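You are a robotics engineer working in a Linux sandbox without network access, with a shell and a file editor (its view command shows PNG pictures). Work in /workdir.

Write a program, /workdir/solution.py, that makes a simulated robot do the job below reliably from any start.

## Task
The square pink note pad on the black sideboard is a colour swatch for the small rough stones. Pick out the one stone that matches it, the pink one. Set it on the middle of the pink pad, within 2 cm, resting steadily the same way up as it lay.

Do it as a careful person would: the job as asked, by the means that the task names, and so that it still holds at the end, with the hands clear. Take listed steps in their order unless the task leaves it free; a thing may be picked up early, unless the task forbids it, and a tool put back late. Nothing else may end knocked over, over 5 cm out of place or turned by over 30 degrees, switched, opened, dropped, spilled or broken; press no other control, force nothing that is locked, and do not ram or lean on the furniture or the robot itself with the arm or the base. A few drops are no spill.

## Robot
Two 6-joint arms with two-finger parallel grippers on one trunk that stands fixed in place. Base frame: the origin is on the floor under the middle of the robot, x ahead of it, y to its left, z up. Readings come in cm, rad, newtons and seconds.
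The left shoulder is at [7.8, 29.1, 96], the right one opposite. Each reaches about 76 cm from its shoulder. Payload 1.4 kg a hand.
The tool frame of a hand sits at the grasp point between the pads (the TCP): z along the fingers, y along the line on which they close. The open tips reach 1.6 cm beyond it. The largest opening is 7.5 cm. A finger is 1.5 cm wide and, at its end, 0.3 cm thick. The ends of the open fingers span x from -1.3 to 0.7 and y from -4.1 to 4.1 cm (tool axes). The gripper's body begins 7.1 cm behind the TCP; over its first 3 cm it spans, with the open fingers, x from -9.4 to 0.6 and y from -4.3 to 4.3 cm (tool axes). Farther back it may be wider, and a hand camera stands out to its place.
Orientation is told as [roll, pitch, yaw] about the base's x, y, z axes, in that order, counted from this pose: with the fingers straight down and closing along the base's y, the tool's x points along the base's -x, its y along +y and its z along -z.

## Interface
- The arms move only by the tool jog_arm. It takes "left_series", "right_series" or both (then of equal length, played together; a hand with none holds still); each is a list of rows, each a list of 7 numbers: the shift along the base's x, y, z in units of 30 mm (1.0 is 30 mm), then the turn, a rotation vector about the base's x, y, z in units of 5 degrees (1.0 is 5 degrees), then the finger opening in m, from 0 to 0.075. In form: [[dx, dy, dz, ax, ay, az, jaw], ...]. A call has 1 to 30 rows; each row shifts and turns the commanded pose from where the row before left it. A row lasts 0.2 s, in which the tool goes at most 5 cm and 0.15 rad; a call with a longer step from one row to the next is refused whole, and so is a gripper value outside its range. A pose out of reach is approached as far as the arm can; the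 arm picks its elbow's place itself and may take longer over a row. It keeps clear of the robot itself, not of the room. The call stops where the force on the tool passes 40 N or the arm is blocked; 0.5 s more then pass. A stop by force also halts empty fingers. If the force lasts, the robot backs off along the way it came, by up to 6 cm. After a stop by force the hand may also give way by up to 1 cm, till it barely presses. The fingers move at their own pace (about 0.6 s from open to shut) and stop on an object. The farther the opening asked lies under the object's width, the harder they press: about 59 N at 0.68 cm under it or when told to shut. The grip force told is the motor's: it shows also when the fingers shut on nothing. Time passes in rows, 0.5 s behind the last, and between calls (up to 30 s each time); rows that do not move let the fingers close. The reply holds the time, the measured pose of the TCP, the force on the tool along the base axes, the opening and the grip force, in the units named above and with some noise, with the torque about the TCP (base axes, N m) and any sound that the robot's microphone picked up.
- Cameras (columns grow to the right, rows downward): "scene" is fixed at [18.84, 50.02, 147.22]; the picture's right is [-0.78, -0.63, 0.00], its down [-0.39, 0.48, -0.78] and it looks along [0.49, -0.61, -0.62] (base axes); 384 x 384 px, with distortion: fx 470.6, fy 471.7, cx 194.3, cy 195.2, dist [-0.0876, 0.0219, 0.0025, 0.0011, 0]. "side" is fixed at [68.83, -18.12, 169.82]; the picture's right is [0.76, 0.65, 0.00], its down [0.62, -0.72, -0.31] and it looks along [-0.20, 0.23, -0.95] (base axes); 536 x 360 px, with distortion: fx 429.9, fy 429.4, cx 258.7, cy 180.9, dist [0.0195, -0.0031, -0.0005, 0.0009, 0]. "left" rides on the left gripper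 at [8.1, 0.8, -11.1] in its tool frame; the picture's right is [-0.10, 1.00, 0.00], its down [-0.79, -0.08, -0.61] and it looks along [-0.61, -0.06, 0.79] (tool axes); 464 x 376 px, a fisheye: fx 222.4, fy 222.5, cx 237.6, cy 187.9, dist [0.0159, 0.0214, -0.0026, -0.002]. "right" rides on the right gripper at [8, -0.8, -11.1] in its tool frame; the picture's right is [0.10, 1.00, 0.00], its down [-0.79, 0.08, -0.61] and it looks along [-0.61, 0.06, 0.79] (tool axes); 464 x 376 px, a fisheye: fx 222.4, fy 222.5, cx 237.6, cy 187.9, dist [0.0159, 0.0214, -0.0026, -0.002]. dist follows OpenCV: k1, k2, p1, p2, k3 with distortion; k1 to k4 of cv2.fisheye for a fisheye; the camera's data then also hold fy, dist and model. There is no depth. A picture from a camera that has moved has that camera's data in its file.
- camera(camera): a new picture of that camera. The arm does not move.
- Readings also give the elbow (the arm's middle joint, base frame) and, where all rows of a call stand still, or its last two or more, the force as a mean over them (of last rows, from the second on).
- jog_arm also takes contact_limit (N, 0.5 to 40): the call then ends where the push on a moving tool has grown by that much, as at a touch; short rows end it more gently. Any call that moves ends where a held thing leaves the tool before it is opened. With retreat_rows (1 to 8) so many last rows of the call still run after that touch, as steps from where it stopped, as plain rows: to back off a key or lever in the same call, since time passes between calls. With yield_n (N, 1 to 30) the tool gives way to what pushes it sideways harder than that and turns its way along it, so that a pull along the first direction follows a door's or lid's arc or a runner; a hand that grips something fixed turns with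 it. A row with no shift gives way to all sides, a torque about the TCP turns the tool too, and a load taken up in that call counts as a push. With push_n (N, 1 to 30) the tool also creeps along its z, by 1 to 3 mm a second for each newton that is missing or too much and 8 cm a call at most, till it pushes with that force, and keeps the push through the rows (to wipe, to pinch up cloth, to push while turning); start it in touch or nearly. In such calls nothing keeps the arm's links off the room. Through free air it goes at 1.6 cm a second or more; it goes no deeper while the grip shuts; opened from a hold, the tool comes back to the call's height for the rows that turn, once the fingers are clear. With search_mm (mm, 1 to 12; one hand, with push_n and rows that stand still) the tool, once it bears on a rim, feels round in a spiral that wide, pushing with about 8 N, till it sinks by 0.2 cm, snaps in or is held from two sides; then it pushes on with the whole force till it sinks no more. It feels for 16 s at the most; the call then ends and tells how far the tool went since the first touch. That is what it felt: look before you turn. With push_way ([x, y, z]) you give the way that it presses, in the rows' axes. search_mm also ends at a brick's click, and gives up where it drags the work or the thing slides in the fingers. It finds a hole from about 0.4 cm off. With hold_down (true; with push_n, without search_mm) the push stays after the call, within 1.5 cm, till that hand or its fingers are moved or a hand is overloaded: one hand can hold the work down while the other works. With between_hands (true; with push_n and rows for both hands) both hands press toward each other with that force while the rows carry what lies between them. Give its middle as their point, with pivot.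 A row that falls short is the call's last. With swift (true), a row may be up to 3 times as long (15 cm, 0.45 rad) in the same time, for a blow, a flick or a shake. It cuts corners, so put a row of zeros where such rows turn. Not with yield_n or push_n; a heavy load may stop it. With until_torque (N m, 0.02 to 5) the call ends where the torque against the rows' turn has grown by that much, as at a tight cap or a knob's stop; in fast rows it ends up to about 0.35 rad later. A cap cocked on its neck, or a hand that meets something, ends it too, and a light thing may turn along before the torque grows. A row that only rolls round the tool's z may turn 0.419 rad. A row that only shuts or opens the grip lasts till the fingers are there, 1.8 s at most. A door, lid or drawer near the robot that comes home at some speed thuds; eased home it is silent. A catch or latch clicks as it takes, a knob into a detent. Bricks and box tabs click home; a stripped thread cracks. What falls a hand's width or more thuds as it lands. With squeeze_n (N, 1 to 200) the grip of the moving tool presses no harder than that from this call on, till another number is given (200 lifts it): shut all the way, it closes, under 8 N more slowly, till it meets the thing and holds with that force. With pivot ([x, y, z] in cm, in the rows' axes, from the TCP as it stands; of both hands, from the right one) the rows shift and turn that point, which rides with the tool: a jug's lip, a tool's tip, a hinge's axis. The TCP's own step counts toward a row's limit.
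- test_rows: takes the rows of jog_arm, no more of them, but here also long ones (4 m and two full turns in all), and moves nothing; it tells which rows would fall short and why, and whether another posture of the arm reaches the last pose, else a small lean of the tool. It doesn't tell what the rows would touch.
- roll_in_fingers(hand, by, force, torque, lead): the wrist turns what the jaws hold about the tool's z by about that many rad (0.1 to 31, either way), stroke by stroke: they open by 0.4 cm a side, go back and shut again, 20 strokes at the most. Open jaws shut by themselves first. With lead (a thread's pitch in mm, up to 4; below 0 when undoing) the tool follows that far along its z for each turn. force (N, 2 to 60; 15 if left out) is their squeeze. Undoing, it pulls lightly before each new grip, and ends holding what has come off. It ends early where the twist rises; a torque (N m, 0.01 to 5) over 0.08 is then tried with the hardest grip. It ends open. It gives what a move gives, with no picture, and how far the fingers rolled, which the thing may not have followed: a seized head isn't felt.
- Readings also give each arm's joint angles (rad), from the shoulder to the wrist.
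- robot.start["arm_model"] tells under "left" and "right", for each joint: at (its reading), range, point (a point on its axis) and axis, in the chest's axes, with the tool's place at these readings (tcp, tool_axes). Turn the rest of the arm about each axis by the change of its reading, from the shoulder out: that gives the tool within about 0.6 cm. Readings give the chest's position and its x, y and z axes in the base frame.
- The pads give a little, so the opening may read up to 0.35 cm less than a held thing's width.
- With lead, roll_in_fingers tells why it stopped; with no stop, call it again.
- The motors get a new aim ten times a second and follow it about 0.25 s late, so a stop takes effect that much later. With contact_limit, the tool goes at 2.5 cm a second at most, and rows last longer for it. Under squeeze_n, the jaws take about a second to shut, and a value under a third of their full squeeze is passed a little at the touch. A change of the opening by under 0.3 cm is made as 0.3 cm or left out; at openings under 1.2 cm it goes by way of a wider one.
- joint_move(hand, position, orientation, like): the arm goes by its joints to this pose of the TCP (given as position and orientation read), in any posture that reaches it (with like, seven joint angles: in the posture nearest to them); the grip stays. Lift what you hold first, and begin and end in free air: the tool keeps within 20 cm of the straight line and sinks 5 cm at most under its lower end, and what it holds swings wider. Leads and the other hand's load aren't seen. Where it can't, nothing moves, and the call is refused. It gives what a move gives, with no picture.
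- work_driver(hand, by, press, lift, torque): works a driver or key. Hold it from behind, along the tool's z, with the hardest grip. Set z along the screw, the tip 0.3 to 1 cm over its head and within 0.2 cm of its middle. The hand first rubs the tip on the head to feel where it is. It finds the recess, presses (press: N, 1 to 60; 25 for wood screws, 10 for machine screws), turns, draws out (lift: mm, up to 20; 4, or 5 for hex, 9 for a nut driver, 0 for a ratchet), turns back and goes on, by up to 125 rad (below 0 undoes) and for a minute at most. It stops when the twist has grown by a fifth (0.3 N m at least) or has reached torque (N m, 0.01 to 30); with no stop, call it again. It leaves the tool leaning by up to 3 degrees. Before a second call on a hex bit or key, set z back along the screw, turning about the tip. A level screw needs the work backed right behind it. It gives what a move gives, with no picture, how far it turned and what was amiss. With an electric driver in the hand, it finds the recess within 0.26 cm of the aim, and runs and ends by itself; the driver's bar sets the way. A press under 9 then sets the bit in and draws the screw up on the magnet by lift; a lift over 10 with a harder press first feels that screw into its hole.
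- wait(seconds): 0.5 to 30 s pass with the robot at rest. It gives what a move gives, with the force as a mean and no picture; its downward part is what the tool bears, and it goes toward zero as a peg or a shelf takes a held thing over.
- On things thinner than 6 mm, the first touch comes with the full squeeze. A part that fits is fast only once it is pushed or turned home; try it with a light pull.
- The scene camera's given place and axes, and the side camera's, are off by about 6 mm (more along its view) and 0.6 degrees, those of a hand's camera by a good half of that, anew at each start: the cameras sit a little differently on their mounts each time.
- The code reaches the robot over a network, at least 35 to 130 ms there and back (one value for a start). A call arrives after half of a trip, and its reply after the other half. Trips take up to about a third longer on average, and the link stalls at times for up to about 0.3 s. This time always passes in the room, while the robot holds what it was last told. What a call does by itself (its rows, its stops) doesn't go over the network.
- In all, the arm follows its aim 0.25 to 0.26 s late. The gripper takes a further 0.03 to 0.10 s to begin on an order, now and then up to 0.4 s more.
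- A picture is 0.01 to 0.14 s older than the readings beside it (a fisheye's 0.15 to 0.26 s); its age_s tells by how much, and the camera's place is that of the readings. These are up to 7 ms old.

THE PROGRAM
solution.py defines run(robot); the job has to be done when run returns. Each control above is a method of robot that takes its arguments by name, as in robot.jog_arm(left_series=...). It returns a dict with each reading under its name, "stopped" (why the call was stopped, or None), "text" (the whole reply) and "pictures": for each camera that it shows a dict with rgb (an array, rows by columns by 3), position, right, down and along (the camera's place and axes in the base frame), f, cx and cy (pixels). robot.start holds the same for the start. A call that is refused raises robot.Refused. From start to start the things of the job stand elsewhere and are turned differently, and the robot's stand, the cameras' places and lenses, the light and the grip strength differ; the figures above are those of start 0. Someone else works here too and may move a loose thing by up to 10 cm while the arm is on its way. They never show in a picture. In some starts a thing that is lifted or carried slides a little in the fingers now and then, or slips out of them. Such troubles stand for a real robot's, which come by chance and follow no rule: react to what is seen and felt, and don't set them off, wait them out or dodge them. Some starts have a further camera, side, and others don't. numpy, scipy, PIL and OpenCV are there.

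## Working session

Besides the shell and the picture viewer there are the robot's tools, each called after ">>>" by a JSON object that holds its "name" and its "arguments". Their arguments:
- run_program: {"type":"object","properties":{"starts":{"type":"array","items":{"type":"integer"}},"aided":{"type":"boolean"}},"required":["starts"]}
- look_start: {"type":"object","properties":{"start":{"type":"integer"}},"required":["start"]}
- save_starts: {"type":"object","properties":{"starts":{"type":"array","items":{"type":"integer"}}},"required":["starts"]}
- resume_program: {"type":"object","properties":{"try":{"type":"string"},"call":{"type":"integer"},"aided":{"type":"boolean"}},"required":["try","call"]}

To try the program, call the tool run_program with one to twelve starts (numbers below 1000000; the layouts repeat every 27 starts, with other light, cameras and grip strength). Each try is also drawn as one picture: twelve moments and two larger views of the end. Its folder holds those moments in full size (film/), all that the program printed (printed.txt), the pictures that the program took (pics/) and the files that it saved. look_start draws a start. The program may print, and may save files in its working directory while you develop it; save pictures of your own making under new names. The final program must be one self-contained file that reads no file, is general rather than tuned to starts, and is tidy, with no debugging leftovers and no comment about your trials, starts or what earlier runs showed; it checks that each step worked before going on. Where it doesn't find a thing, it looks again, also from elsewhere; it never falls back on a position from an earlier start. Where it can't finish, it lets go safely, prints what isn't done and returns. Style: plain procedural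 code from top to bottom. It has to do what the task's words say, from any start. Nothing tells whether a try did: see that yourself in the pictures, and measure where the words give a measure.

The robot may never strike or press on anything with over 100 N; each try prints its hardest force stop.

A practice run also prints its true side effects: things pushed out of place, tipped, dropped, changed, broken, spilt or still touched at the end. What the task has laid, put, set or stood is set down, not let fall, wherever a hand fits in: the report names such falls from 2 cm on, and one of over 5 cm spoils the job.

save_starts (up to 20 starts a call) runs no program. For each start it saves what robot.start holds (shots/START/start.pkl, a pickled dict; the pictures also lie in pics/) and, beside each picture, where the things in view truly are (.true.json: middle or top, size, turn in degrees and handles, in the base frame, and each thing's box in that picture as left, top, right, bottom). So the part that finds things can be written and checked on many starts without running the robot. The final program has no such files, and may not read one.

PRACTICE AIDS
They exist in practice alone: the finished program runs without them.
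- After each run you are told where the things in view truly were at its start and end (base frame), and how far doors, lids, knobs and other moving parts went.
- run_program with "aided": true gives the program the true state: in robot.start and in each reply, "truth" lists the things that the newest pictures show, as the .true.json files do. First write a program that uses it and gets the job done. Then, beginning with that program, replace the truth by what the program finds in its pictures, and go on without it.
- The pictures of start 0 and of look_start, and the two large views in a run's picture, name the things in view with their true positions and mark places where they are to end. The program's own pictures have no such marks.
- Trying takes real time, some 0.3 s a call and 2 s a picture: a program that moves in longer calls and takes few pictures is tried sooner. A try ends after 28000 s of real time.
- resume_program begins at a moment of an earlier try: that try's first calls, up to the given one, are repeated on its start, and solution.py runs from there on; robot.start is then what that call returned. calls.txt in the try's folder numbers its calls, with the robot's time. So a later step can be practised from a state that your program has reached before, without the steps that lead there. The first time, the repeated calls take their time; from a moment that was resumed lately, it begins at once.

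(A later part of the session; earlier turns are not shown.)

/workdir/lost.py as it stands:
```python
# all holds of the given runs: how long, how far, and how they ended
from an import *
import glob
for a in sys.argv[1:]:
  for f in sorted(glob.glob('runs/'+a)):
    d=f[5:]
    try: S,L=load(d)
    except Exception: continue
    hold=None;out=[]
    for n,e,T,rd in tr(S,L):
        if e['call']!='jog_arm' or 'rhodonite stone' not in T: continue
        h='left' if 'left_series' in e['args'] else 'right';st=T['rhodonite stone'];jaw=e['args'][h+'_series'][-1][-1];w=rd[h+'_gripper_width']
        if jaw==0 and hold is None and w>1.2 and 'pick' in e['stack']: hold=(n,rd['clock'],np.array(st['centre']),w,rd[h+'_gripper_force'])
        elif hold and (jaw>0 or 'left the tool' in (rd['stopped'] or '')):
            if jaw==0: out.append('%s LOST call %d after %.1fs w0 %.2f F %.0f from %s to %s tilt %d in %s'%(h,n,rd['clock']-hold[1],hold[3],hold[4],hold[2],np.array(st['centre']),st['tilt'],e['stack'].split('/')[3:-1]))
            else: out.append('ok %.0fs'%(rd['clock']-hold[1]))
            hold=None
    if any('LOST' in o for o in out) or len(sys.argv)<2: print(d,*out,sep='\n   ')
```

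>>> {"name": "run_program", "arguments": {"starts": [45,11,53,55,56,57,58,59], "aided": true}}

```text
start 45: the program ran to its end; ended at 482 s after 238 calls; force stops 0; side effects: none; picture: runs/027_start45/film.png
truly, at the start (base frame, cm): rhodonite stone middle [66.4, 16.1, 83.5], turned -144.0 degrees; sticky notes middle [62.7, -6.3, 82.5], turned -87.0 degrees; quartz stone middle [64.7, 11.1, 83.5], turned -72.0 degrees; coral piece middle [63.4, 31.3, 86.8], turned -90.0 degrees; stone dish middle [69.0, 12.5, 83.9], turned -90.0 degrees; malachite stone middle [59.5, -30.0, 82.9], turned -90.0 degrees; quartz stone middle [69.0, 8.0, 83.7], turned 0.0 degrees
truly, at the end (base frame, cm): rhodonite stone middle [64.4, -6.0, 84.0], turned -112.0 degrees; sticky notes middle [64.5, -6.1, 82.5], turned -86.0 degrees; malachite stone middle [59.5, -30.0, 82.9], turned -90.0 degrees; coral piece middle [63.4, 31.3, 86.8], turned -90.0 degrees; table flag middle [66.5, -35.7, 105.5], turned 40.0 degrees; pyrite cluster middle [62.8, -42.5, 83.9], turned -90.0 degrees; small pot middle [60.5, -53.0, 85.1], turned -90.0 degrees
truly, parts that move: salt lamp switch turns from 0 (shut) to 50 (open) degrees: 50 at the start, 50 to 50 on the way, 50 at the end; black sideboard top drawer slides from 0 (shut) to 280 (open) mm: 0 at the start, 0 to 0 on the way, 0 at the end
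pick l 50 -0.1; set -0.1; off 0.2
T0 like -0.17; pick r 58 0.1; turn -0.2; off 2.6
T0 like -0.18; pick r 58 0.2; turn -0.3; off 1.6
T118 like 0.51; pick r 58 -0.2; turn -0.1; off 2.6
T0 like 0.86; pick r 58 -0.1; set -0.1; off 0.1

start 11: the program ran to its end; ended at 132 s after 60 calls; force stops 0; side effects: rhodonite tipped; picture: runs/027_start11/film.png
truly, at the start (base frame, cm): rhodonite stone middle [66.4, 6.1, 83.5], turned -144.0 degrees; sticky notes middle [62.3, -17.0, 82.5], turned -145.0 degrees; quartz stone middle [64.7, 1.1, 83.5], turned -72.0 degrees; malachite stone middle [59.5, -40.0, 82.9], turned -90.0 degrees; quartz stone middle [69.0, -2.0, 83.7], turned 0.0 degrees; coral piece middle [63.4, 21.3, 86.8], turned -90.0 degrees
truly, at the end (base frame, cm): rhodonite stone middle [63.9, -10.7, 83.2], turned 118.0 degrees; sticky notes middle [62.3, -17.1, 82.5], turned -145.0 degrees; malachite stone middle [59.5, -40.0, 82.9], turned -90.0 degrees; coral piece middle [63.4, 21.3, 86.8], turned -90.0 degrees; table flag middle [66.5, -45.7, 105.5], turned 40.0 degrees
truly, parts that move: salt lamp switch turns from 0 (shut) to 50 (open) degrees: 50 at the start, 50 to 50 on the way, 50 at the end; black sideboard top drawer slides from 0 (shut) to 280 (open) mm: 0 at the start, 0 to 0 on the way, 0 at the end
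pick l 50 0.3; set inf; LOST; off 6.7
UNSEEN stone -2 7; T147 like -0.40; MOVED stone [-3.82 -7.33  0.01] t 114.9; MOVED stone [4.23 7.06 0.  ] t 117.9; MOVED stone [-4.9  -6.12  0.  ] t 120.6; MOVED stone [4.76 6.08 0.  ] t 123.6; MOVED stone [-3.44 -8.36 -0.  ] t 126.5; Not done: the stone cannot be made out well enough

start 53: the program ran to its end; ended at 577 s after 285 calls; force stops 0; side effects: none; picture: runs/027_start53/film.png
truly, at the start (base frame, cm): rhodonite stone middle [66.4, 11.1, 83.5], turned -144.0 degrees; sticky notes middle [60.8, -17.0, 82.5], turned -52.0 degrees; malachite stone middle [59.5, -35.0, 82.9], turned -90.0 degrees; coral piece middle [63.4, 26.3, 86.8], turned -90.0 degrees
truly, at the end (base frame, cm): rhodonite stone middle [61.5, -17.4, 84.0], turned -129.0 degrees; sticky notes middle [61.4, -17.2, 82.5], turned -52.0 degrees; malachite stone middle [59.5, -35.0, 82.9], turned -90.0 degrees; coral piece middle [63.4, 26.3, 86.8], turned -90.0 degrees; table flag middle [66.5, -40.7, 105.5], turned 40.0 degrees; pyrite cluster middle [62.8, -47.5, 83.9], turned -90.0 degrees
truly, parts that move: salt lamp switch turns from 0 (shut) to 50 (open) degrees: 50 at the start, 50 to 50 on the way, 50 at the end; black sideboard top drawer slides from 0 (shut) to 280 (open) mm: 0 at the start, 0 to 0 on the way, 0 at the end
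pick l 50 -0.1; LOST; off 29.1
T0 like -0.08; pick l 50 0.1; set 0.8; off 0.4
T0 like -0.20; pick r 58 -0.2; turn 0.8; off 1.4
T69 like -0.51; pick r 58 -0.5; turn 0.0; off 1.4
MOVED stone [0.15 1.58 0.  ] t 362.0; T118 like 0.46; pick r 58 -0.4; turn -0.2; off 1.4
T0 like 0.91; pick r 58 -0.2; set -0.2; off 0.2

start 55: the program ran to its end; ended at 550 s after 247 calls; force stops 0; side effects: none; picture: runs/027_start55/film.png
truly, at the start (base frame, cm): rhodonite stone middle [66.4, 11.1, 83.5], turned -144.0 degrees; sticky notes middle [60.0, -12.9, 82.5], turned 85.0 degrees; coral piece middle [63.4, 26.3, 86.8], turned -90.0 degrees; quartz stone middle [64.7, 6.1, 83.5], turned -72.0 degrees; malachite stone middle [59.5, -35.0, 82.9], turned -90.0 degrees; stone dish middle [69.0, 7.5, 83.9], turned -90.0 degrees; quartz stone middle [69.0, 3.0, 83.7], turned 0.0 degrees; obsidian stone middle [71.6, 11.1, 83.6], turned 144.0 degrees
truly, at the end (base frame, cm): rhodonite stone middle [59.5, -15.1, 84.0], turned -132.0 degrees; sticky notes middle [60.0, -14.4, 82.5], turned 89.0 degrees; malachite stone middle [59.5, -35.0, 82.9], turned -90.0 degrees; coral piece middle [63.4, 26.3, 86.8], turned -90.0 degrees; table flag middle [66.5, -40.7, 105.5], turned 40.0 degrees; pyrite cluster middle [62.8, -47.5, 83.9], turned -90.0 degrees
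truly, parts that move: salt lamp switch turns from 0 (shut) to 50 (open) degrees: 50 at the start, 50 to 50 on the way, 50 at the end; black sideboard top drawer slides from 0 (shut) to 280 (open) mm: 0 at the start, 0 to 0 on the way, 0 at the end
pick l 50 0.1; LOST; off 25.0
T0 like -0.07; pick l 50 0.2; set inf; LOST; off 2.0
T0 like -0.24; pick r 58 -0.2; turn 0.3; off 1.0
T87 like -0.53; pick r 58 -0.4; NO GRIP; off 1.5
T87 like 0.45; pick r 58 -0.5; turn 0.4; off 0.9
T118 like 0.49; pick r 58 -0.6; turn 0.3; off 1.2
T0 like 0.84;

start 56: the program ran to its end; ended at 394 s after 203 calls; force stops 0; side effects: none; picture: runs/027_start56/film.png
truly, at the start (base frame, cm): rhodonite stone middle [66.4, 11.1, 83.5], turned -144.0 degrees; sticky notes middle [61.9, -13.7, 82.5], turned -160.0 degrees; coral piece middle [63.4, 26.3, 86.8], turned -90.0 degrees; quartz stone middle [64.7, 6.1, 83.5], turned -72.0 degrees; malachite stone middle [59.5, -35.0, 82.9], turned -90.0 degrees; stone dish middle [69.0, 7.5, 83.9], turned -90.0 degrees; quartz stone middle [69.0, 3.0, 83.7], turned 0.0 degrees
truly, at the end (base frame, cm): rhodonite stone middle [62.9, -14.9, 84.0], turned -174.0 degrees; sticky notes middle [62.4, -15.0, 82.5], turned -160.0 degrees; malachite stone middle [59.5, -35.0, 82.9], turned -90.0 degrees; coral piece middle [63.4, 26.3, 86.8], turned -90.0 degrees; table flag middle [66.5, -40.7, 105.5], turned 40.0 degrees; pyrite cluster middle [62.8, -47.5, 83.9], turned -90.0 degrees
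truly, parts that move: black sideboard top drawer slides from 0 (shut) to 280 (open) mm: 0 at the start, 0 to 0 on the way, 0 at the end; salt lamp switch turns from 0 (shut) to 50 (open) degrees: 50 at the start, 50 to 50 on the way, 50 at the end
pick l 50 0.1; set 0.2; off 0.3
T0 like -0.20; pick r 58 -0.0; turn -0.0; off 1.8
T177 like -0.48; pick r 58 -0.6; turn 0.5; off 2.3
T0 like 0.79; pick r 58 -0.1; set -0.1; off 0.4

start 57: the program ran to its end; ended at 755 s after 339 calls; force stops 0; side effects: none; picture: runs/027_start57/film.png
truly, at the start (base frame, cm): rhodonite stone middle [66.4, 16.1, 83.5], turned -144.0 degrees; sticky notes middle [60.2, -9.5, 82.5], turned 42.0 degrees; quartz stone middle [64.7, 11.1, 83.5], turned -72.0 degrees; coral piece middle [63.4, 31.3, 86.8], turned -90.0 degrees; stone dish middle [69.0, 12.5, 83.9], turned -90.0 degrees; quartz stone middle [69.0, 8.0, 83.7], turned 0.0 degrees; malachite stone middle [59.5, -30.0, 82.9], turned -90.0 degrees
truly, at the end (base frame, cm): rhodonite stone middle [60.0, -8.7, 84.0], turned -117.0 degrees; sticky notes middle [59.5, -9.1, 82.5], turned 46.0 degrees; malachite stone middle [59.5, -30.0, 82.9], turned -90.0 degrees; coral piece middle [63.4, 31.3, 86.8], turned -90.0 degrees; table flag middle [66.5, -35.7, 105.5], turned 40.0 degrees; pyrite cluster middle [62.8, -42.5, 83.9], turned -90.0 degrees
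truly, parts that move: salt lamp switch turns from 0 (shut) to 50 (open) degrees: 50 at the start, 50 to 50 on the way, 50 at the end; black sideboard top drawer slides from 0 (shut) to 280 (open) mm: 0 at the start, 0 to 0 on the way, 0 at the end
pick l 50 0.3; LOST; off 27.4
T0 like -0.03; pick l 50 0.4; set 0.3; off 0.4
T0 like -0.15; pick r 58 -0.3; LOST; off 4.5
T0 like -0.14; UNSEEN stone 0 8; UNSEEN stone 0 7.5; pick r 58 -0.8; turn 0.2; off 0.8
T87 like 0.51; pick r 58 -0.6; NO GRIP; off 0.4
T87 like 0.48; pick r 58 -0.7; turn 0.5; off 1.3
T118 like 0.48; pick r 58 -0.5; turn 0.1; off 1.3
T0 like 0.92; pick r 58 -0.4; set -0.0; off 0.3

start 58: the program ran to its end; ended at 533 s after 247 calls; force stops 0; side effects: none; picture: runs/027_start58/film.png
truly, at the start (base frame, cm): rhodonite stone middle [66.4, 16.1, 83.5], turned -144.0 degrees; sticky notes middle [60.9, -6.7, 82.5], turned 158.0 degrees; quartz stone middle [64.7, 11.1, 83.5], turned -72.0 degrees; coral piece middle [63.4, 31.3, 86.8], turned -90.0 degrees; stone dish middle [69.0, 12.5, 83.9], turned -90.0 degrees; quartz stone middle [69.0, 8.0, 83.7], turned 0.0 degrees; malachite stone middle [59.5, -30.0, 82.9], turned -90.0 degrees; obsidian stone middle [71.6, 16.1, 83.6], turned 144.0 degrees
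truly, at the end (base frame, cm): rhodonite stone middle [60.3, -7.3, 84.0], turned -136.0 degrees; sticky notes middle [60.7, -7.2, 82.5], turned 158.0 degrees; malachite stone middle [59.5, -30.0, 82.9], turned -90.0 degrees; coral piece middle [63.4, 31.3, 86.8], turned -90.0 degrees; table flag middle [66.5, -35.7, 105.5], turned 40.0 degrees; pyrite cluster middle [62.8, -42.5, 83.9], turned -90.0 degrees; small pot middle [60.5, -53.0, 85.1], turned -90.0 degrees
truly, parts that move: black sideboard top drawer slides from 0 (shut) to 280 (open) mm: 0 at the start, 0 to 0 on the way, 0 at the end; salt lamp switch turns from 0 (shut) to 50 (open) degrees: 50 at the start, 50 to 50 on the way, 50 at the end
pick l 50 0.5; LOST; off 24.1
T0 like -0.06; pick l 50 0.7; LOST; off 24.1
T0 like -0.10; pick l 50 0.6; set 0.9; off 0.9
T0 like -0.24; pick r 58 -0.2; turn 0.2; off 1.2
T87 like -0.52; pick r 58 -0.3; turn 0.2; off 0.7
T118 like 0.51; pick r 58 -0.4; turn -0.2; off 0.5
T0 like 0.84;

start 59: the program ran to its end; ended at 472 s after 229 calls; force stops 0; side effects: none; picture: runs/027_start59/film.png
truly, at the start (base frame, cm): rhodonite stone middle [66.4, 6.1, 83.5], turned -144.0 degrees; sticky notes middle [61.9, -14.6, 82.5], turned 2.0 degrees; malachite stone middle [59.5, -40.0, 82.9], turned -90.0 degrees; quartz stone middle [64.7, 1.1, 83.5], turned -72.0 degrees
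truly, at the end (base frame, cm): rhodonite stone middle [63.5, -13.5, 84.0], turned -140.0 degrees; sticky notes middle [63.5, -13.4, 82.5], turned 4.0 degrees; malachite stone middle [59.5, -40.0, 82.9], turned -90.0 degrees; coral piece middle [63.4, 21.3, 86.8], turned -90.0 degrees; table flag middle [66.5, -45.7, 105.5], turned 40.0 degrees
truly, parts that move: salt lamp switch turns from 0 (shut) to 50 (open) degrees: 50 at the start, 50 to 50 on the way, 50 at the end; black sideboard top drawer slides from 0 (shut) to 280 (open) mm: 0 at the start, 0 to 0 on the way, 0 at the end
pick l 50 0.0; set -0.1; off 0.5
T0 like -0.11; pick r 58 -0.2; turn -0.1; off 1.3
T87 like -0.48; pick r 58 -0.3; turn -0.4; off 1.0
T118 like 0.50; pick r 58 -0.2; turn -0.4; off 1.3
T0 like 0.78; pick r 58 -0.1; set -0.1; off 0.1
```

```bash
cd /workdir && export OMP_NUM_THREADS=1 OPENBLAS_NUM_THREADS=1; python lost.py '027*' | cut -c1-150 | grep -v "   ok"; python t_skid.py '027*'; python an.py 027_start58 j 12 36 | cut -c1-140 | sed 's/transfer\///g' | tail -14
```

```text
027_start11
   left LOST call 35 after 9.6s w0 2.69 F 8 from [66.1  5.8 83.5] to [ 63.9 -10.7  83.2] tilt 147 in ['deliver', 'touch_down', 'settle', 'move']
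027_start53
   left LOST call 25 after 1.9s w0 2.83 F 14 from [66.2 11.1 83.5] to [66.5 11.3 83.5] tilt 0 in ['deliver', 'rise', 'settle', 'move']
027_start55
   left LOST call 25 after 1.9s w0 1.94 F 9 from [65.7 11.1 83.5] to [65.7 11.3 83.5] tilt 0 in ['deliver', 'rise', 'settle', 'move']
   left LOST call 65 after 26.1s w0 2.40 F 13 from [65.7 11.3 83.6] to [ 58.6 -11.7  84.0] tilt 0 in ['deliver', 'touch_down']
027_start57
   left LOST call 24 after 3.1s w0 2.78 F 13 from [66.4 16.1 83.5] to [67.2 16.7 83.5] tilt 0 in ['deliver', 'rise', 'settle', 'move']
   right LOST call 106 after 2.1s w0 2.94 F 12 from [60.2 -8.9 84.0] to [63.0 -8.3 84.0] tilt 0 in ['deliver', 'rise', 'settle', 'move']
027_start58
   left LOST call 23 after 2.1s w0 2.18 F 9 from [66.2 15.9 83.6] to [66.1 16.1 83.5] tilt 0 in ['deliver', 'rise', 'settle', 'move']
   left LOST call 47 after 2.4s w0 2.07 F 9 from [65.8 16.0 83.6] to [65.8 16.3 83.5] tilt 0 in ['deliver', 'rise', 'settle', 'move']
left 13 
 mean [-0.01 -0.34 +0.06 +0.06 +0.15 +0.82 +1.01] 
 sd   [+0.05 +0.10 +0.12 +0.11 +0.14 +0.24 +0.29]
right 28 
 mean [+0.02 -0.42 +0.01 -0.05 -0.09 +0.27 +0.40] 
 sd   [+0.12 +0.13 +0.13 +0.11 +0.12 +0.22 +0.23]
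18 l pick/touch_down [66.0 15.7 82.7] t51 w 4.29 lag [-0.3  0.2 -1.1] st [66.4, 16.1, 83.5] 0  
19 l pick/touch_down [66.1 15.7 82.7] t51 w 4.29 lag [-0.5  0.2 -1.5] st [66.4, 16.1, 83.5] 0  
20 l pick/touch_down [66.3 15.6 82.6] t51 w 4.29 lag [-0.7  0.3 -2.0] st [66.4, 16.1, 83.5] 0  
21 l pick/touch_down [66.3 15.6 82.8] t51 w 4.29 lag [-0.4  0.2 -0.3] st [66.4, 16.1, 83.5] 0  
22 l pick/set_jaw [66.4 15.5 82.9] t52 w 2.18 lag [-0.6  0.3 -0.5] st [66.2, 15.9, 83.6] 5  
23 l deliver/rise/settle [67.2 15.3 86.9] t56 w 0.0 lag [ 0.1 -0.0  1.5] st [66.1, 16.1, 83.5] 0 stopped in row 4 (left ha
24 l let_go/set_jaw [67.2 15.4 86.9] t56 w 4.02 lag [ 0.0 -0.0 -0.0] st [66.1, 16.1, 83.5] 0  
25 l let_go/rise/settle [67.8 15.2 93.0] t61 w 4.02 lag [-0.0  0.0  0.9] st [66.1, 16.1, 83.5] 0  
26 l survey/measure [52.4 18.8 98.4] t30 w 6.01 lag [-0.1  0.1  0.9] st [66.1, 16.1, 83.5] 0  
28 l survey/measure [53.1 -2.2 94.9] t36 w 6.01 lag [-0.1 -0.2 -0.6] st [66.1, 16.1, 83.5] 0  
30 l top_face/measure [65.3  6.6 88.5] t40 w 3.0 lag [ 0.1  0.2 -1.0] st [66.1, 16.1, 83.5] 0  
32 l pick/measure [53.0  3.7 93.6] t30 w 6.01 lag [-0.1 -0.1  0.6] st [66.1, 16.1, 83.5] 0  
34 l pick/measure [63.0  6.5 89.4] t49 w 6.01 lag [ 0.1  0.1 -0.8] st [66.1, 16.1, 83.5] 0  
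36 l pick/measure [65.7 15.7 88.6] t49 w 6.01 lag [ 0.2  0.2 -0.4] st [66.1, 16.1, 83.5] 0  
```

```bash
cd /workdir && cat build.sh && wc -l src/*.py && cat src/a_head.py src/b_geom.py
```

```text
cat src/[a-y]_*.py > final.py
if [ "$1" = final ]; then cp final.py solution.py; else cat final.py $1 src/z_dev.py > solution.py; fi
python -m py_compile solution.py
   49 src/a_head.py
  101 src/b_geom.py
  162 src/c_see.py
  169 src/d_est.py
  118 src/e_move.py
  212 src/f_job.py
   36 src/z_dev.py
  847 total
"""Takes the pink stone out of its dish and sets it on the middle of the pink note pad.

Lengths are in cm, headings and tilts in degrees. A pose is a pair (position, axes) with the
tool's axes as columns. A tilt counts from the fingers pointing straight down.
"""
from types import SimpleNamespace

import cv2
import numpy as np
from scipy import ndimage
from scipy.interpolate import griddata
from scipy.optimize import least_squares
from scipy.spatial.transform import Rotation

HANDS = ("left", "right")
UP = np.array([0.0, 0.0, 1.0])
FINGERS_DOWN = np.diag([-1.0, 1.0, -1.0])

# How far the readings may be from the truth (one standard deviation).
JOINT_DOUBT = np.radians([1.0, 3.0, 4.0, 4.0, 3.0, 3.0])
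REST_DOUBT = 0.5  # of the fingertips' place, with the arm drawn in
PLAY_DOUBT = np.radians(0.15)  # of the first joint, anew at each stop
MOUNT_DOUBT = np.r_[np.radians([0.35] * 3), 0.35, 0.35, 0.6]
TOP_HEIGHT, TOP_DOUBT = 84.0, 8.0  # of a sideboard, before it has been measured

PINK = np.array([0.5, 0.24])  # log(R * B / G^2) and log(R / B)
PALEST_PINK = 0.18
# The least pinkness and the least share of its own brightness within a patch, and its worst mismatch.
PAD_LIMITS = PALEST_PINK, 0.5, 0.8
STONE_LIMITS = 0.26, 0.15, 0.35

SHOULDER = np.eye(6)[1]  # picks out the joint that lowers the arm
SHOULDER_LEAD = np.radians(0.85)  # how far friction makes it trail its command
SKID = 0.3  # how far the fingertips slide outwards while they feel for a surface
ELBOW_SLACK = 0.5  # how much of the arm's full stretch is left unused

WORK_TILT = 50  # any flatter, and the hand's camera hangs lower than the fingertips
PAD_TILT = 58  # flatter fingers hold more surely; at the pad, the camera hangs clear of the sideboard
MOST_TIP = 13  # the stone may be set down tipped by this much and still settles as it lay
WIDE_OPEN = 6.0
FINGER_ROOM = 0.6  # on each side of the stone; wider fingers would land on its neighbours
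SQUEEZE = 12  # N
RIM_LIFT = 4.5  # takes the stone and the fingertips over the rim of a shallow dish
MOST_SHORT = 2.0  # a hand that ends farther short of the pad's middle hands over to the other
PAD_ROOM = 7.5  # from the pad's middle, a stone lies this far to be clear of it
NEAR_ENOUGH = 1.4  # to the pad's middle: 2 cm are asked, less the error of measuring
OVER_YAW, OVER_TILT = 122, -42  # set down from the side like this, the stone gets a quarter turn over
SAME_FACE = 0.62  # the likeness of the markings from which on the same face counts as up
ROUNDS = 14

# ---------------------------------------------------------------- geometry

def unit(vectors):
    return vectors / np.linalg.norm(vectors, axis=-1, keepdims=True)


def turn(vector):
    return cv2.Rodrigues(np.asarray(vector, float))[0]


def level(heading):
    return turn(UP * np.radians(heading))[:, 0]


def tool_axes(heading, tilt, roll=0):
    return Rotation.from_euler("ZYZ", [heading, -tilt, -roll], degrees=True).as_matrix() @ FINGERS_DOWN


def arm_shape(start, hand):
    model = start["arm_model"][hand]
    chest, chest_axes = np.array(start["chest position"]), np.array(start["chest axes"])
    points = chest + np.array(model["point"]) @ chest_axes
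    roll_way = np.array(model["axis"][6]) @ chest_axes
    base, shoulder, _, elbow, wrist, bow, roll = points
    cross = roll + roll_way * (roll_way @ (bow - roll))
    tcp = chest + np.array(model["tcp"]) @ chest_axes
    return SimpleNamespace(
        base=np.r_[base[:2], shoulder[2]], shoulder=np.linalg.norm((shoulder - base)[:2]),
        upper=np.linalg.norm(elbow - shoulder), fore=np.linalg.norm(wrist - elbow),
        wrist=np.linalg.norm(cross - wrist), cross=np.array(model["tool_axes"]) @ chest_axes @ (cross - tcp))


def rest_pose(arm):
    return arm.base + [20, 0, 6], tool_axes(0, 0)


def posture(arm, pose):
    """The six joint axes at this pose of the tool, and how much farther the arm could stretch."""
    position, axes = pose
    cross = position + axes @ arm.cross
    out = unit((cross - arm.base) * [1, 1, 0])
    side = np.cross(UP, out)
    link = unit(axes[:, 2] - side * (side @ axes[:, 2]))
    wrist = cross - arm.wrist * link
    shoulder = arm.base + arm.shoulder * out
    span = np.linalg.norm(wrist - shoulder)
    line = (wrist - shoulder) / span
    along = min((span ** 2 + arm.upper ** 2 - arm.fore ** 2) / (2 * span), arm.upper)
    elbow = shoulder + along * line + np.sqrt(arm.upper ** 2 - along ** 2) * np.cross(line, side)
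    return SimpleNamespace(points=[arm.base, shoulder, elbow, wrist, cross, cross],
                           ways=[UP, side, side, side, np.cross(side, link), axes[:, 2]],
                           elbow=elbow, out=out, slack=arm.upper + arm.fore - span)


def drawn_in(arm, pose):
    """The pose, drawn towards the arm's base as far as it takes to keep the elbow bent."""
    joints = posture(arm, pose)
    return pose[0] - max(0.0, ELBOW_SLACK - joints.slack) * joints.out, pose[1]


def bend(joints, angles, pose):
    """Where a frame that rides on the hand gets to when the joints turn by these angles."""
    position, axes = pose
    for point, way, angle in zip(joints.points[::-1], joints.ways[::-1], angles[::-1]):
        rotation = turn(way * angle)
        position, axes = point + rotation @ (position - point), rotation @ axes
    return position, axes


def swung_up(arm, pose, by):
    """Where the tool gets to when the shoulder alone lifts it by so much."""
    joints = posture(arm, pose)
    return bend(joints, -by / np.linalg.norm((pose[0] - joints.points[1])[:2]) * SHOULDER, pose)


def pixel_rays(picture, pixels):
    """Unit rays through these pixels, in the camera's axes."""
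    focus = np.array([picture["f"], picture.get("fy", picture["f"])])
    flat = (np.asarray(pixels, float) - [picture["cx"], picture["cy"]]) / focus
    dist = np.array(picture.get("dist", np.zeros(5)), float)
    if picture.get("model") != "fisheye":
        flat = cv2.undistortPoints(flat[:, None], np.eye(3), dist)[:, 0]
        return unit(np.c_[flat, np.ones(len(flat))])
    angle = radius = np.linalg.norm(flat, axis=1) + 1e-9
    for _ in range(8):
        angle = radius / np.polyval(np.r_[dist[3::-1], 1], angle ** 2)
    return np.c_[flat * (np.sin(angle) / radius)[:, None], np.cos(angle)]


def all_rays(picture):
    shape = picture["rgb"].shape[:2]
    return pixel_rays(picture, np.indices(shape)[::-1].reshape(2, -1).T).reshape(*shape, 3)


def meet_level(camera, rays, height):
    """Where a camera's rays meet the level plane at this height."""
    position, axes = camera
    rays = rays @ axes.T
    return position + rays * (position[2] - height) / np.maximum(-rays[..., 2:], 1e-3)
```

```bash
cd /workdir && cat src/e_move.py src/f_job.py
```

```text
# ---------------------------------------------------------------- moves

def jog(rig, hand, poses, still=2, **options):
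    """Commands the hand through these poses. Tells whether it got through them."""
    rows, jaw = [], [rig.jaw[hand] / 100]
    for position, axes in poses:
        last_position, last_axes = rig.command[hand]
        rotation = Rotation.from_matrix(axes @ last_axes.T).as_rotvec(degrees=True)
        rows.append(((position - last_position) / 3).tolist() + (rotation / 5).tolist() + jaw)
        rig.command[hand] = position, axes
    rig.reading = rig.robot.jog_arm(**{hand + "_series": rows + [[0.0] * 6 + jaw] * still}, **options)
    if rig.reading["stopped"] or "out of reach" in rig.reading["text"]:
        rig.command[hand] = read_pose(rig, hand)
        return False
    return True


def move(rig, hand, pose, step=2.0):
    """Goes straight to a true pose. The shoulder's command leads by as much as the joint trails it."""
    arm = rig.arms[hand]
    start, start_axes = read_pose(rig, hand)
    end, end_axes = as_read(rig, hand, pose)
    rotation = Rotation.from_matrix(end_axes @ start_axes.T).as_rotvec()
    count = int(np.clip(max(np.linalg.norm(end - start) / step, np.linalg.norm(rotation) / 0.06) + 1, 2, 28))
    poses, elbow = [], posture(arm, (start, start_axes)).elbow
    for share in (1 - np.cos(np.linspace(0, np.pi, count + 1)[1:])) / 2:
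        between = drawn_in(arm, (start + share * (end - start), turn(share * rotation) @ start_axes))
        joints = posture(arm, between)
        poses.append(bend(joints, SHOULDER_LEAD * np.sign(elbow[2] - joints.elbow[2]) * SHOULDER, between))
        elbow = joints.elbow
    return jog(rig, hand, poses)


def settle(rig, hand, pose, step=1.5, close=0.3):
    """Goes to a true pose and takes up what the soft joints leave. Tells whether it got near."""
    position, axes = pose
    aim = position.copy()
    for _ in range(4):
        move(rig, hand, (aim, axes), step)
        miss = position - true_pose(rig, hand)[0]
        if rig.reading["stopped"] or not close < np.linalg.norm(miss) < 3:
            break
        aim += 0.8 * miss
    return not rig.reading["stopped"] and np.linalg.norm(miss) < close + 0.5


def rise(rig, hand, by):
    return settle(rig, hand, swung_up(rig.arms[hand], true_pose(rig, hand), by), close=0.5)


def touch_down(rig, hand, pose):
    """Lowers the tool till it rests on something, as is due at this pose. Tells how much higher it did.

    The forces read are too rough to feel a touch, but the tool then stops following its command.
    The shoulder alone does the lowering, so that no other joint's friction can feign that.
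    """
    arm = rig.arms[hand]
    settle(rig, hand, swung_up(arm, pose, 2.0), 0.7)
    first_height = height = read_pose(rig, hand)[0][2]
    free_lag = 2.4
    while not rig.reading["stopped"] and rig.command[hand][0][2] > as_read(rig, hand, pose)[0][2] - 5.5:
        jog(rig, hand, [swung_up(arm, rig.command[hand], -0.45)], still=3)
        last_height, height = height, read_pose(rig, hand)[0][2]
        lag = height - rig.command[hand][0][2]
        if height < min(last_height - 0.25, first_height - 0.7):
            free_lag = max(lag, 0.0)
        elif lag > max(free_lag, 1.0) + 0.9:
            jog(rig, hand, [swung_up(arm, rig.command[hand], lag - free_lag + 0.6)])
            return true_pose(rig, hand)[0][2] - pose[0][2]
    return np.inf


def set_jaw(rig, hand, opening):
    rig.jaw[hand] = opening
    jog(rig, hand, [], still=7, squeeze_n=SQUEEZE)


def heading_to(rig, hand, place):
    x, y, _ = place - rig.arms[hand].base
    return np.degrees(np.arctan2(y, x))


def least_tilt(rig, hand, place, tilt=0, roll=0):
    """The tilt, from the given one on, at which the hand reaches a place. Above 75 it does not."""
    arm, heading = rig.arms[hand], heading_to(rig, hand, place)
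    while tilt <= 75 and posture(arm, as_read(rig, hand, (place, tool_axes(heading, tilt, roll)))).slack < ELBOW_SLACK:
        tilt += 1
    return tilt


def within_reach(rig, hand, place, tilt, towards):
    """Draws a place, at its height, towards another one till the hand reaches it at this tilt."""
    for drawn in np.linspace(place, np.r_[towards[:2], place[2]], 300):
        if least_tilt(rig, hand, drawn, tilt) == tilt:
            break
    return drawn


def pose_by(rig, hand, place, back, above, tilt, swing=0, roll=0):
    """A pose that faces a place from so far back and above, swung inwards about the arm's base."""
    base = rig.arms[hand].base
    heading, roll = heading_to(rig, hand, place) - swing * np.sign(base[1]), roll * np.sign(base[1])
    position = base + (np.linalg.norm((place - base)[:2]) - back) * level(heading)
    position[2] = place[2] + above
    return position, tool_axes(heading, least_tilt(rig, hand, position, tilt, roll), roll)


def park(rig, hand):
    """Draws a hand back before its own shoulder, clear of the furniture and of the other arm."""
    base = rig.arms[hand].base
    position, axes = true_pose(rig, hand)
    if np.linalg.norm(position - rest_pose(rig.arms[hand])[0]) < 3:
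        return
    if position[2] < base[2] + 2:
        move(rig, hand, (np.r_[position[:2] - 4 * level(heading_to(rig, hand, position))[:2], base[2] + 3], axes))
    move(rig, hand, rest_pose(rig.arms[hand]))


# ---------------------------------------------------------------- the job

def search(rig, hand, name):
    """Looks for a thing anywhere: round about with the hand's camera, then with the fixed ones."""
    base = rig.arms[hand].base
    for heading in np.array([35, 15, 55, -5]) * -np.sign(base[1]):
        move(rig, hand, (base + 36 * level(heading) + 9 * UP, tool_axes(heading, 45)))
        view = take_view(rig, hand)
        if name == "stone":
            spot(rig, view, "pad", sought=False)
        if spot(rig, view, name, np.inf):
            return
    park(rig, hand)
    if not any(spot(rig, take_view(rig, camera), name, np.inf) for camera in rig.fixed_cameras):
        raise RuntimeError(f"the {name} is not to be seen")


def measure(rig, hand, name, stations):
    """Looks at a thing from these stations in turn, and anew if it has moved or none of them shows it.

    A station is given as for pose_by. The last view that shows the thing is returned.
    """
    for extra in range(5):
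        key, showing = rig.latest[name], None
        for back, above, tilt, swing, roll in stations:
            rig.jaw[hand] = WIDE_OPEN / 2 if roll else WIDE_OPEN
            move(rig, hand, pose_by(rig, hand, where(rig, name), back + extra, above + extra, tilt, swing, roll))
            view = take_view(rig, hand)
            if name == "stone" and (roll or above > 12 or off_middle(rig, where(rig, "stone")) > 9):
                spot(rig, view, "pad", sought=False)
            if spot(rig, view, name):
                showing = view
            else:
                print("UNSEEN", name, back, above, end="; ")
                search(rig, hand, name)
            if name == "pad":
                spot(rig, view, "stone", sought=False)
            if rig.latest[name] != key:
                break
        if showing and rig.latest[name] == key:
            return showing
    raise RuntimeError(f"the {name} cannot be made out well enough")


def survey(rig, hand):
    """Measures the stone and the pad from high up. A stone at the pad's edge would spoil its outline."""
    measure(rig, hand, "stone", [(15, 17, 30, 0, 0)])
    if not 2.5 < off_middle(rig, where(rig, "stone")) < 9:
        measure(rig, hand, "pad", [(9, 14, 36, 0, 0)])


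def top_face(rig, hand):
    """Rolls the wrist to bring its camera right over the stone, and maps the face that lies up."""
    view = measure(rig, hand, "stone", [(-2, 7, 40, 8, 105)])
    return markings(view.picture, true_camera(view, rig.value), where(rig, "stone"))


def holds(rig, hand):
    return rig.jaw[hand] == 0 and 1.2 < rig.reading[hand + "_gripper_width"] < 4.6 \
        and "left the tool" not in (rig.reading["stopped"] or "")


def pick(rig, hand):
    """Takes the stone low by its sides. Tells whether the fingers have it."""
    measure(rig, hand, "stone", [(8, 12, 30, 16, 0), (0, 8, WORK_TILT, 9, 0), (0, 7.5, WORK_TILT, 0, 0)])
    stone = where(rig, "stone")
    if off_middle(rig, stone) < 5:
        tilt, rig.jaw[hand] = PAD_TILT, WIDE_OPEN
    else:
        tilt = WORK_TILT - 8 * (rig.failures % 3)  # steeper fingers need less room
        rig.jaw[hand] = rig.sights[-1].width + 2 * FINGER_ROOM
    tilt = least_tilt(rig, hand, stone + 0.7 * UP, tilt)
    if tilt > 75:
        raise RuntimeError("the stone lies out of reach")
    early = touch_down(rig, hand, pose_by(rig, hand, stone, SKID + 0.1, 0.7, tilt))
    print("pick", hand[0], tilt, "%.1f" % early, end="; ")
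    if early > 1.1:
        return False
    set_jaw(rig, hand, 0)
    position, axes = true_pose(rig, hand)
    rig.grip = SimpleNamespace(pose=(position, axes), tilt=tilt, offset=(stone - position) @ axes * [1, 0, 1])
    return holds(rig, hand)


def turned_landing(rig, hand):
    """The tool's pose that sets the stone on the pad a quarter turn over, if this hand reaches it."""
    pad, arm = where(rig, "pad"), rig.arms[hand]
    heading = heading_to(rig, hand, pad)
    axes = tool_axes(heading - OVER_YAW * np.sign(arm.base[1]), OVER_TILT)
    place = pad + 2.1 * UP - axes @ rig.grip.offset
    short = max(0, ELBOW_SLACK - posture(arm, as_read(rig, hand, (place, axes))).slack)
    return (place - short * level(heading), axes) if short < MOST_SHORT else None


def landing(rig, hand):
    """The tool's pose that sets the stone on the pad's middle.

    If this hand cannot get near enough, the stone goes beside the pad, for the other hand to take on.
    """
    pad, grip = where(rig, "pad"), rig.grip
    heading = heading_to(rig, hand, pad)
    aim = pad + 1.7 * UP - tool_axes(heading, grip.tilt) @ grip.offset * [1, 1, 0] - SKID * level(heading)
    place = within_reach(rig, hand, aim, grip.tilt + MOST_TIP, rig.arms[hand].base)
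    if np.linalg.norm(place - aim) > MOST_SHORT:
        beside = aim - UP + PAD_ROOM * unit((grip.pose[0] - aim) * [1, 1, 0])
        place = within_reach(rig, hand, beside, grip.tilt + 3, grip.pose[0])
    return pose_by(rig, hand, place, 0, 0, grip.tilt)


def deliver(rig, hand):
    """Carries the stone low to the pad, wherever that lies by then, and lowers it. Tells whether it rests."""
    if not rise(rig, hand, RIM_LIFT) or not holds(rig, hand):
        return False
    origin = rig.grip.pose[0]
    height = origin[2] + RIM_LIFT
    for _ in range(4):
        key = rig.latest["pad"]
        above = within_reach(rig, hand, np.r_[where(rig, "pad")[:2], height], WORK_TILT + 3, origin)
        if not settle(rig, hand, pose_by(rig, hand, above, 0, 0, WORK_TILT), 1.3, 0.8) or not holds(rig, hand):
            return False
        if not spot(rig, take_view(rig, hand), "pad"):
            print("PAD UNSEEN")
            height += 2
        elif rig.latest["pad"] == key:
            turned = turned_landing(rig, hand) if rig.upset else None
            early = touch_down(rig, hand, turned or landing(rig, hand))
            print("turn" if turned else "set", "%.1f" % early, end="; ")
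            return early < 1.6 and holds(rig, hand)
    return False


def put_back(rig, hand):
    """Lowers the stone again where it was taken from."""
    print("PUT BACK", rig.reading["stopped"])
    above = swung_up(rig.arms[hand], rig.grip.pose, RIM_LIFT)
    rise(rig, hand, max(above[0][2] - true_pose(rig, hand)[0][2], 0))
    move(rig, hand, above, 1.0)
    if holds(rig, hand):
        touch_down(rig, hand, rig.grip.pose)


def let_go(rig, hand):
    if rig.jaw[hand] == 0:
        set_jaw(rig, hand, max(rig.reading[hand + "_gripper_width"], 2.5) + 2.5 * FINGER_ROOM)
    rise(rig, hand, 6)


def transfer(rig, hand):
    """One try at bringing the stone to the pad. It ends with the hand open and lifted."""
    picked = pick(rig, hand)
    stone = where(rig, "stone")
    if picked and not deliver(rig, hand) and holds(rig, hand):
        put_back(rig, hand)
    if not holds(rig, hand):
        print("LOST" if picked else "NO GRIP", end="; ")
    rig.upset = rig.upset or not holds(rig, hand)
    rig.failures = 0 if picked else rig.failures + 1
    if picked:
        position, axes = true_pose(rig, hand)
        stone = np.r_[(position + axes @ rig.grip.offset)[:2], stone[2]]
    if off_middle(rig, stone) < 4:
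        stone = np.r_[stone[:2], where(rig, "pad")[2] + 0.9]
        new_place(rig, "pad", rig.value[rig.latest["pad"]].copy(), spread=0.5)  # a touch may have shifted it
    new_place(rig, "stone", stone, 0.3 if holds(rig, hand) else 0.6)
    let_go(rig, hand)


def done(rig):
    return not rig.upset and off_middle(rig, where(rig, "stone")) < NEAR_ENOUGH


def do_job(rig):
    for name in ("pad", "stone"):
        views = (take_view(rig, camera, rig.robot.start["pictures"][camera]) for camera in rig.fixed_cameras)
        if not any(spot(rig, view, name) for view in views):
            search(rig, "left", name)
    hand = first_face = None
    for _ in range(ROUNDS):
        nearest, other = sorted(HANDS, key=lambda side: np.linalg.norm(where(rig, "stone") - rig.arms[side].base))
        if hand != nearest:
            hand = nearest
            park(rig, other)
            survey(rig, hand)
        face = top_face(rig, hand)
        if first_face is None:
            first_face = face
        elif rig.upset:
            print("like %.2f" % likeness(first_face, face), end="; ")
            rig.upset = likeness(first_face, face) < SAME_FACE
        if done(rig):
            return
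        transfer(rig, hand)
        survey(rig, hand)
        print("off %.1f" % off_middle(rig, where(rig, "stone")))
        if done(rig):
            return
    raise RuntimeError(f"the stone lies {off_middle(rig, where(rig, 'stone')):.1f} cm from the pad's middle"
                       + (", and maybe not the way up that it lay" if rig.upset else ""))


def run(robot):
    rig = new_rig(robot)
    try:
        do_job(rig)
    except (RuntimeError, robot.Refused) as trouble:
        print("Not done:", trouble)
    for hand in HANDS:
        if holds(rig, hand):
            put_back(rig, hand)
            let_go(rig, hand)
        park(rig, hand)
```

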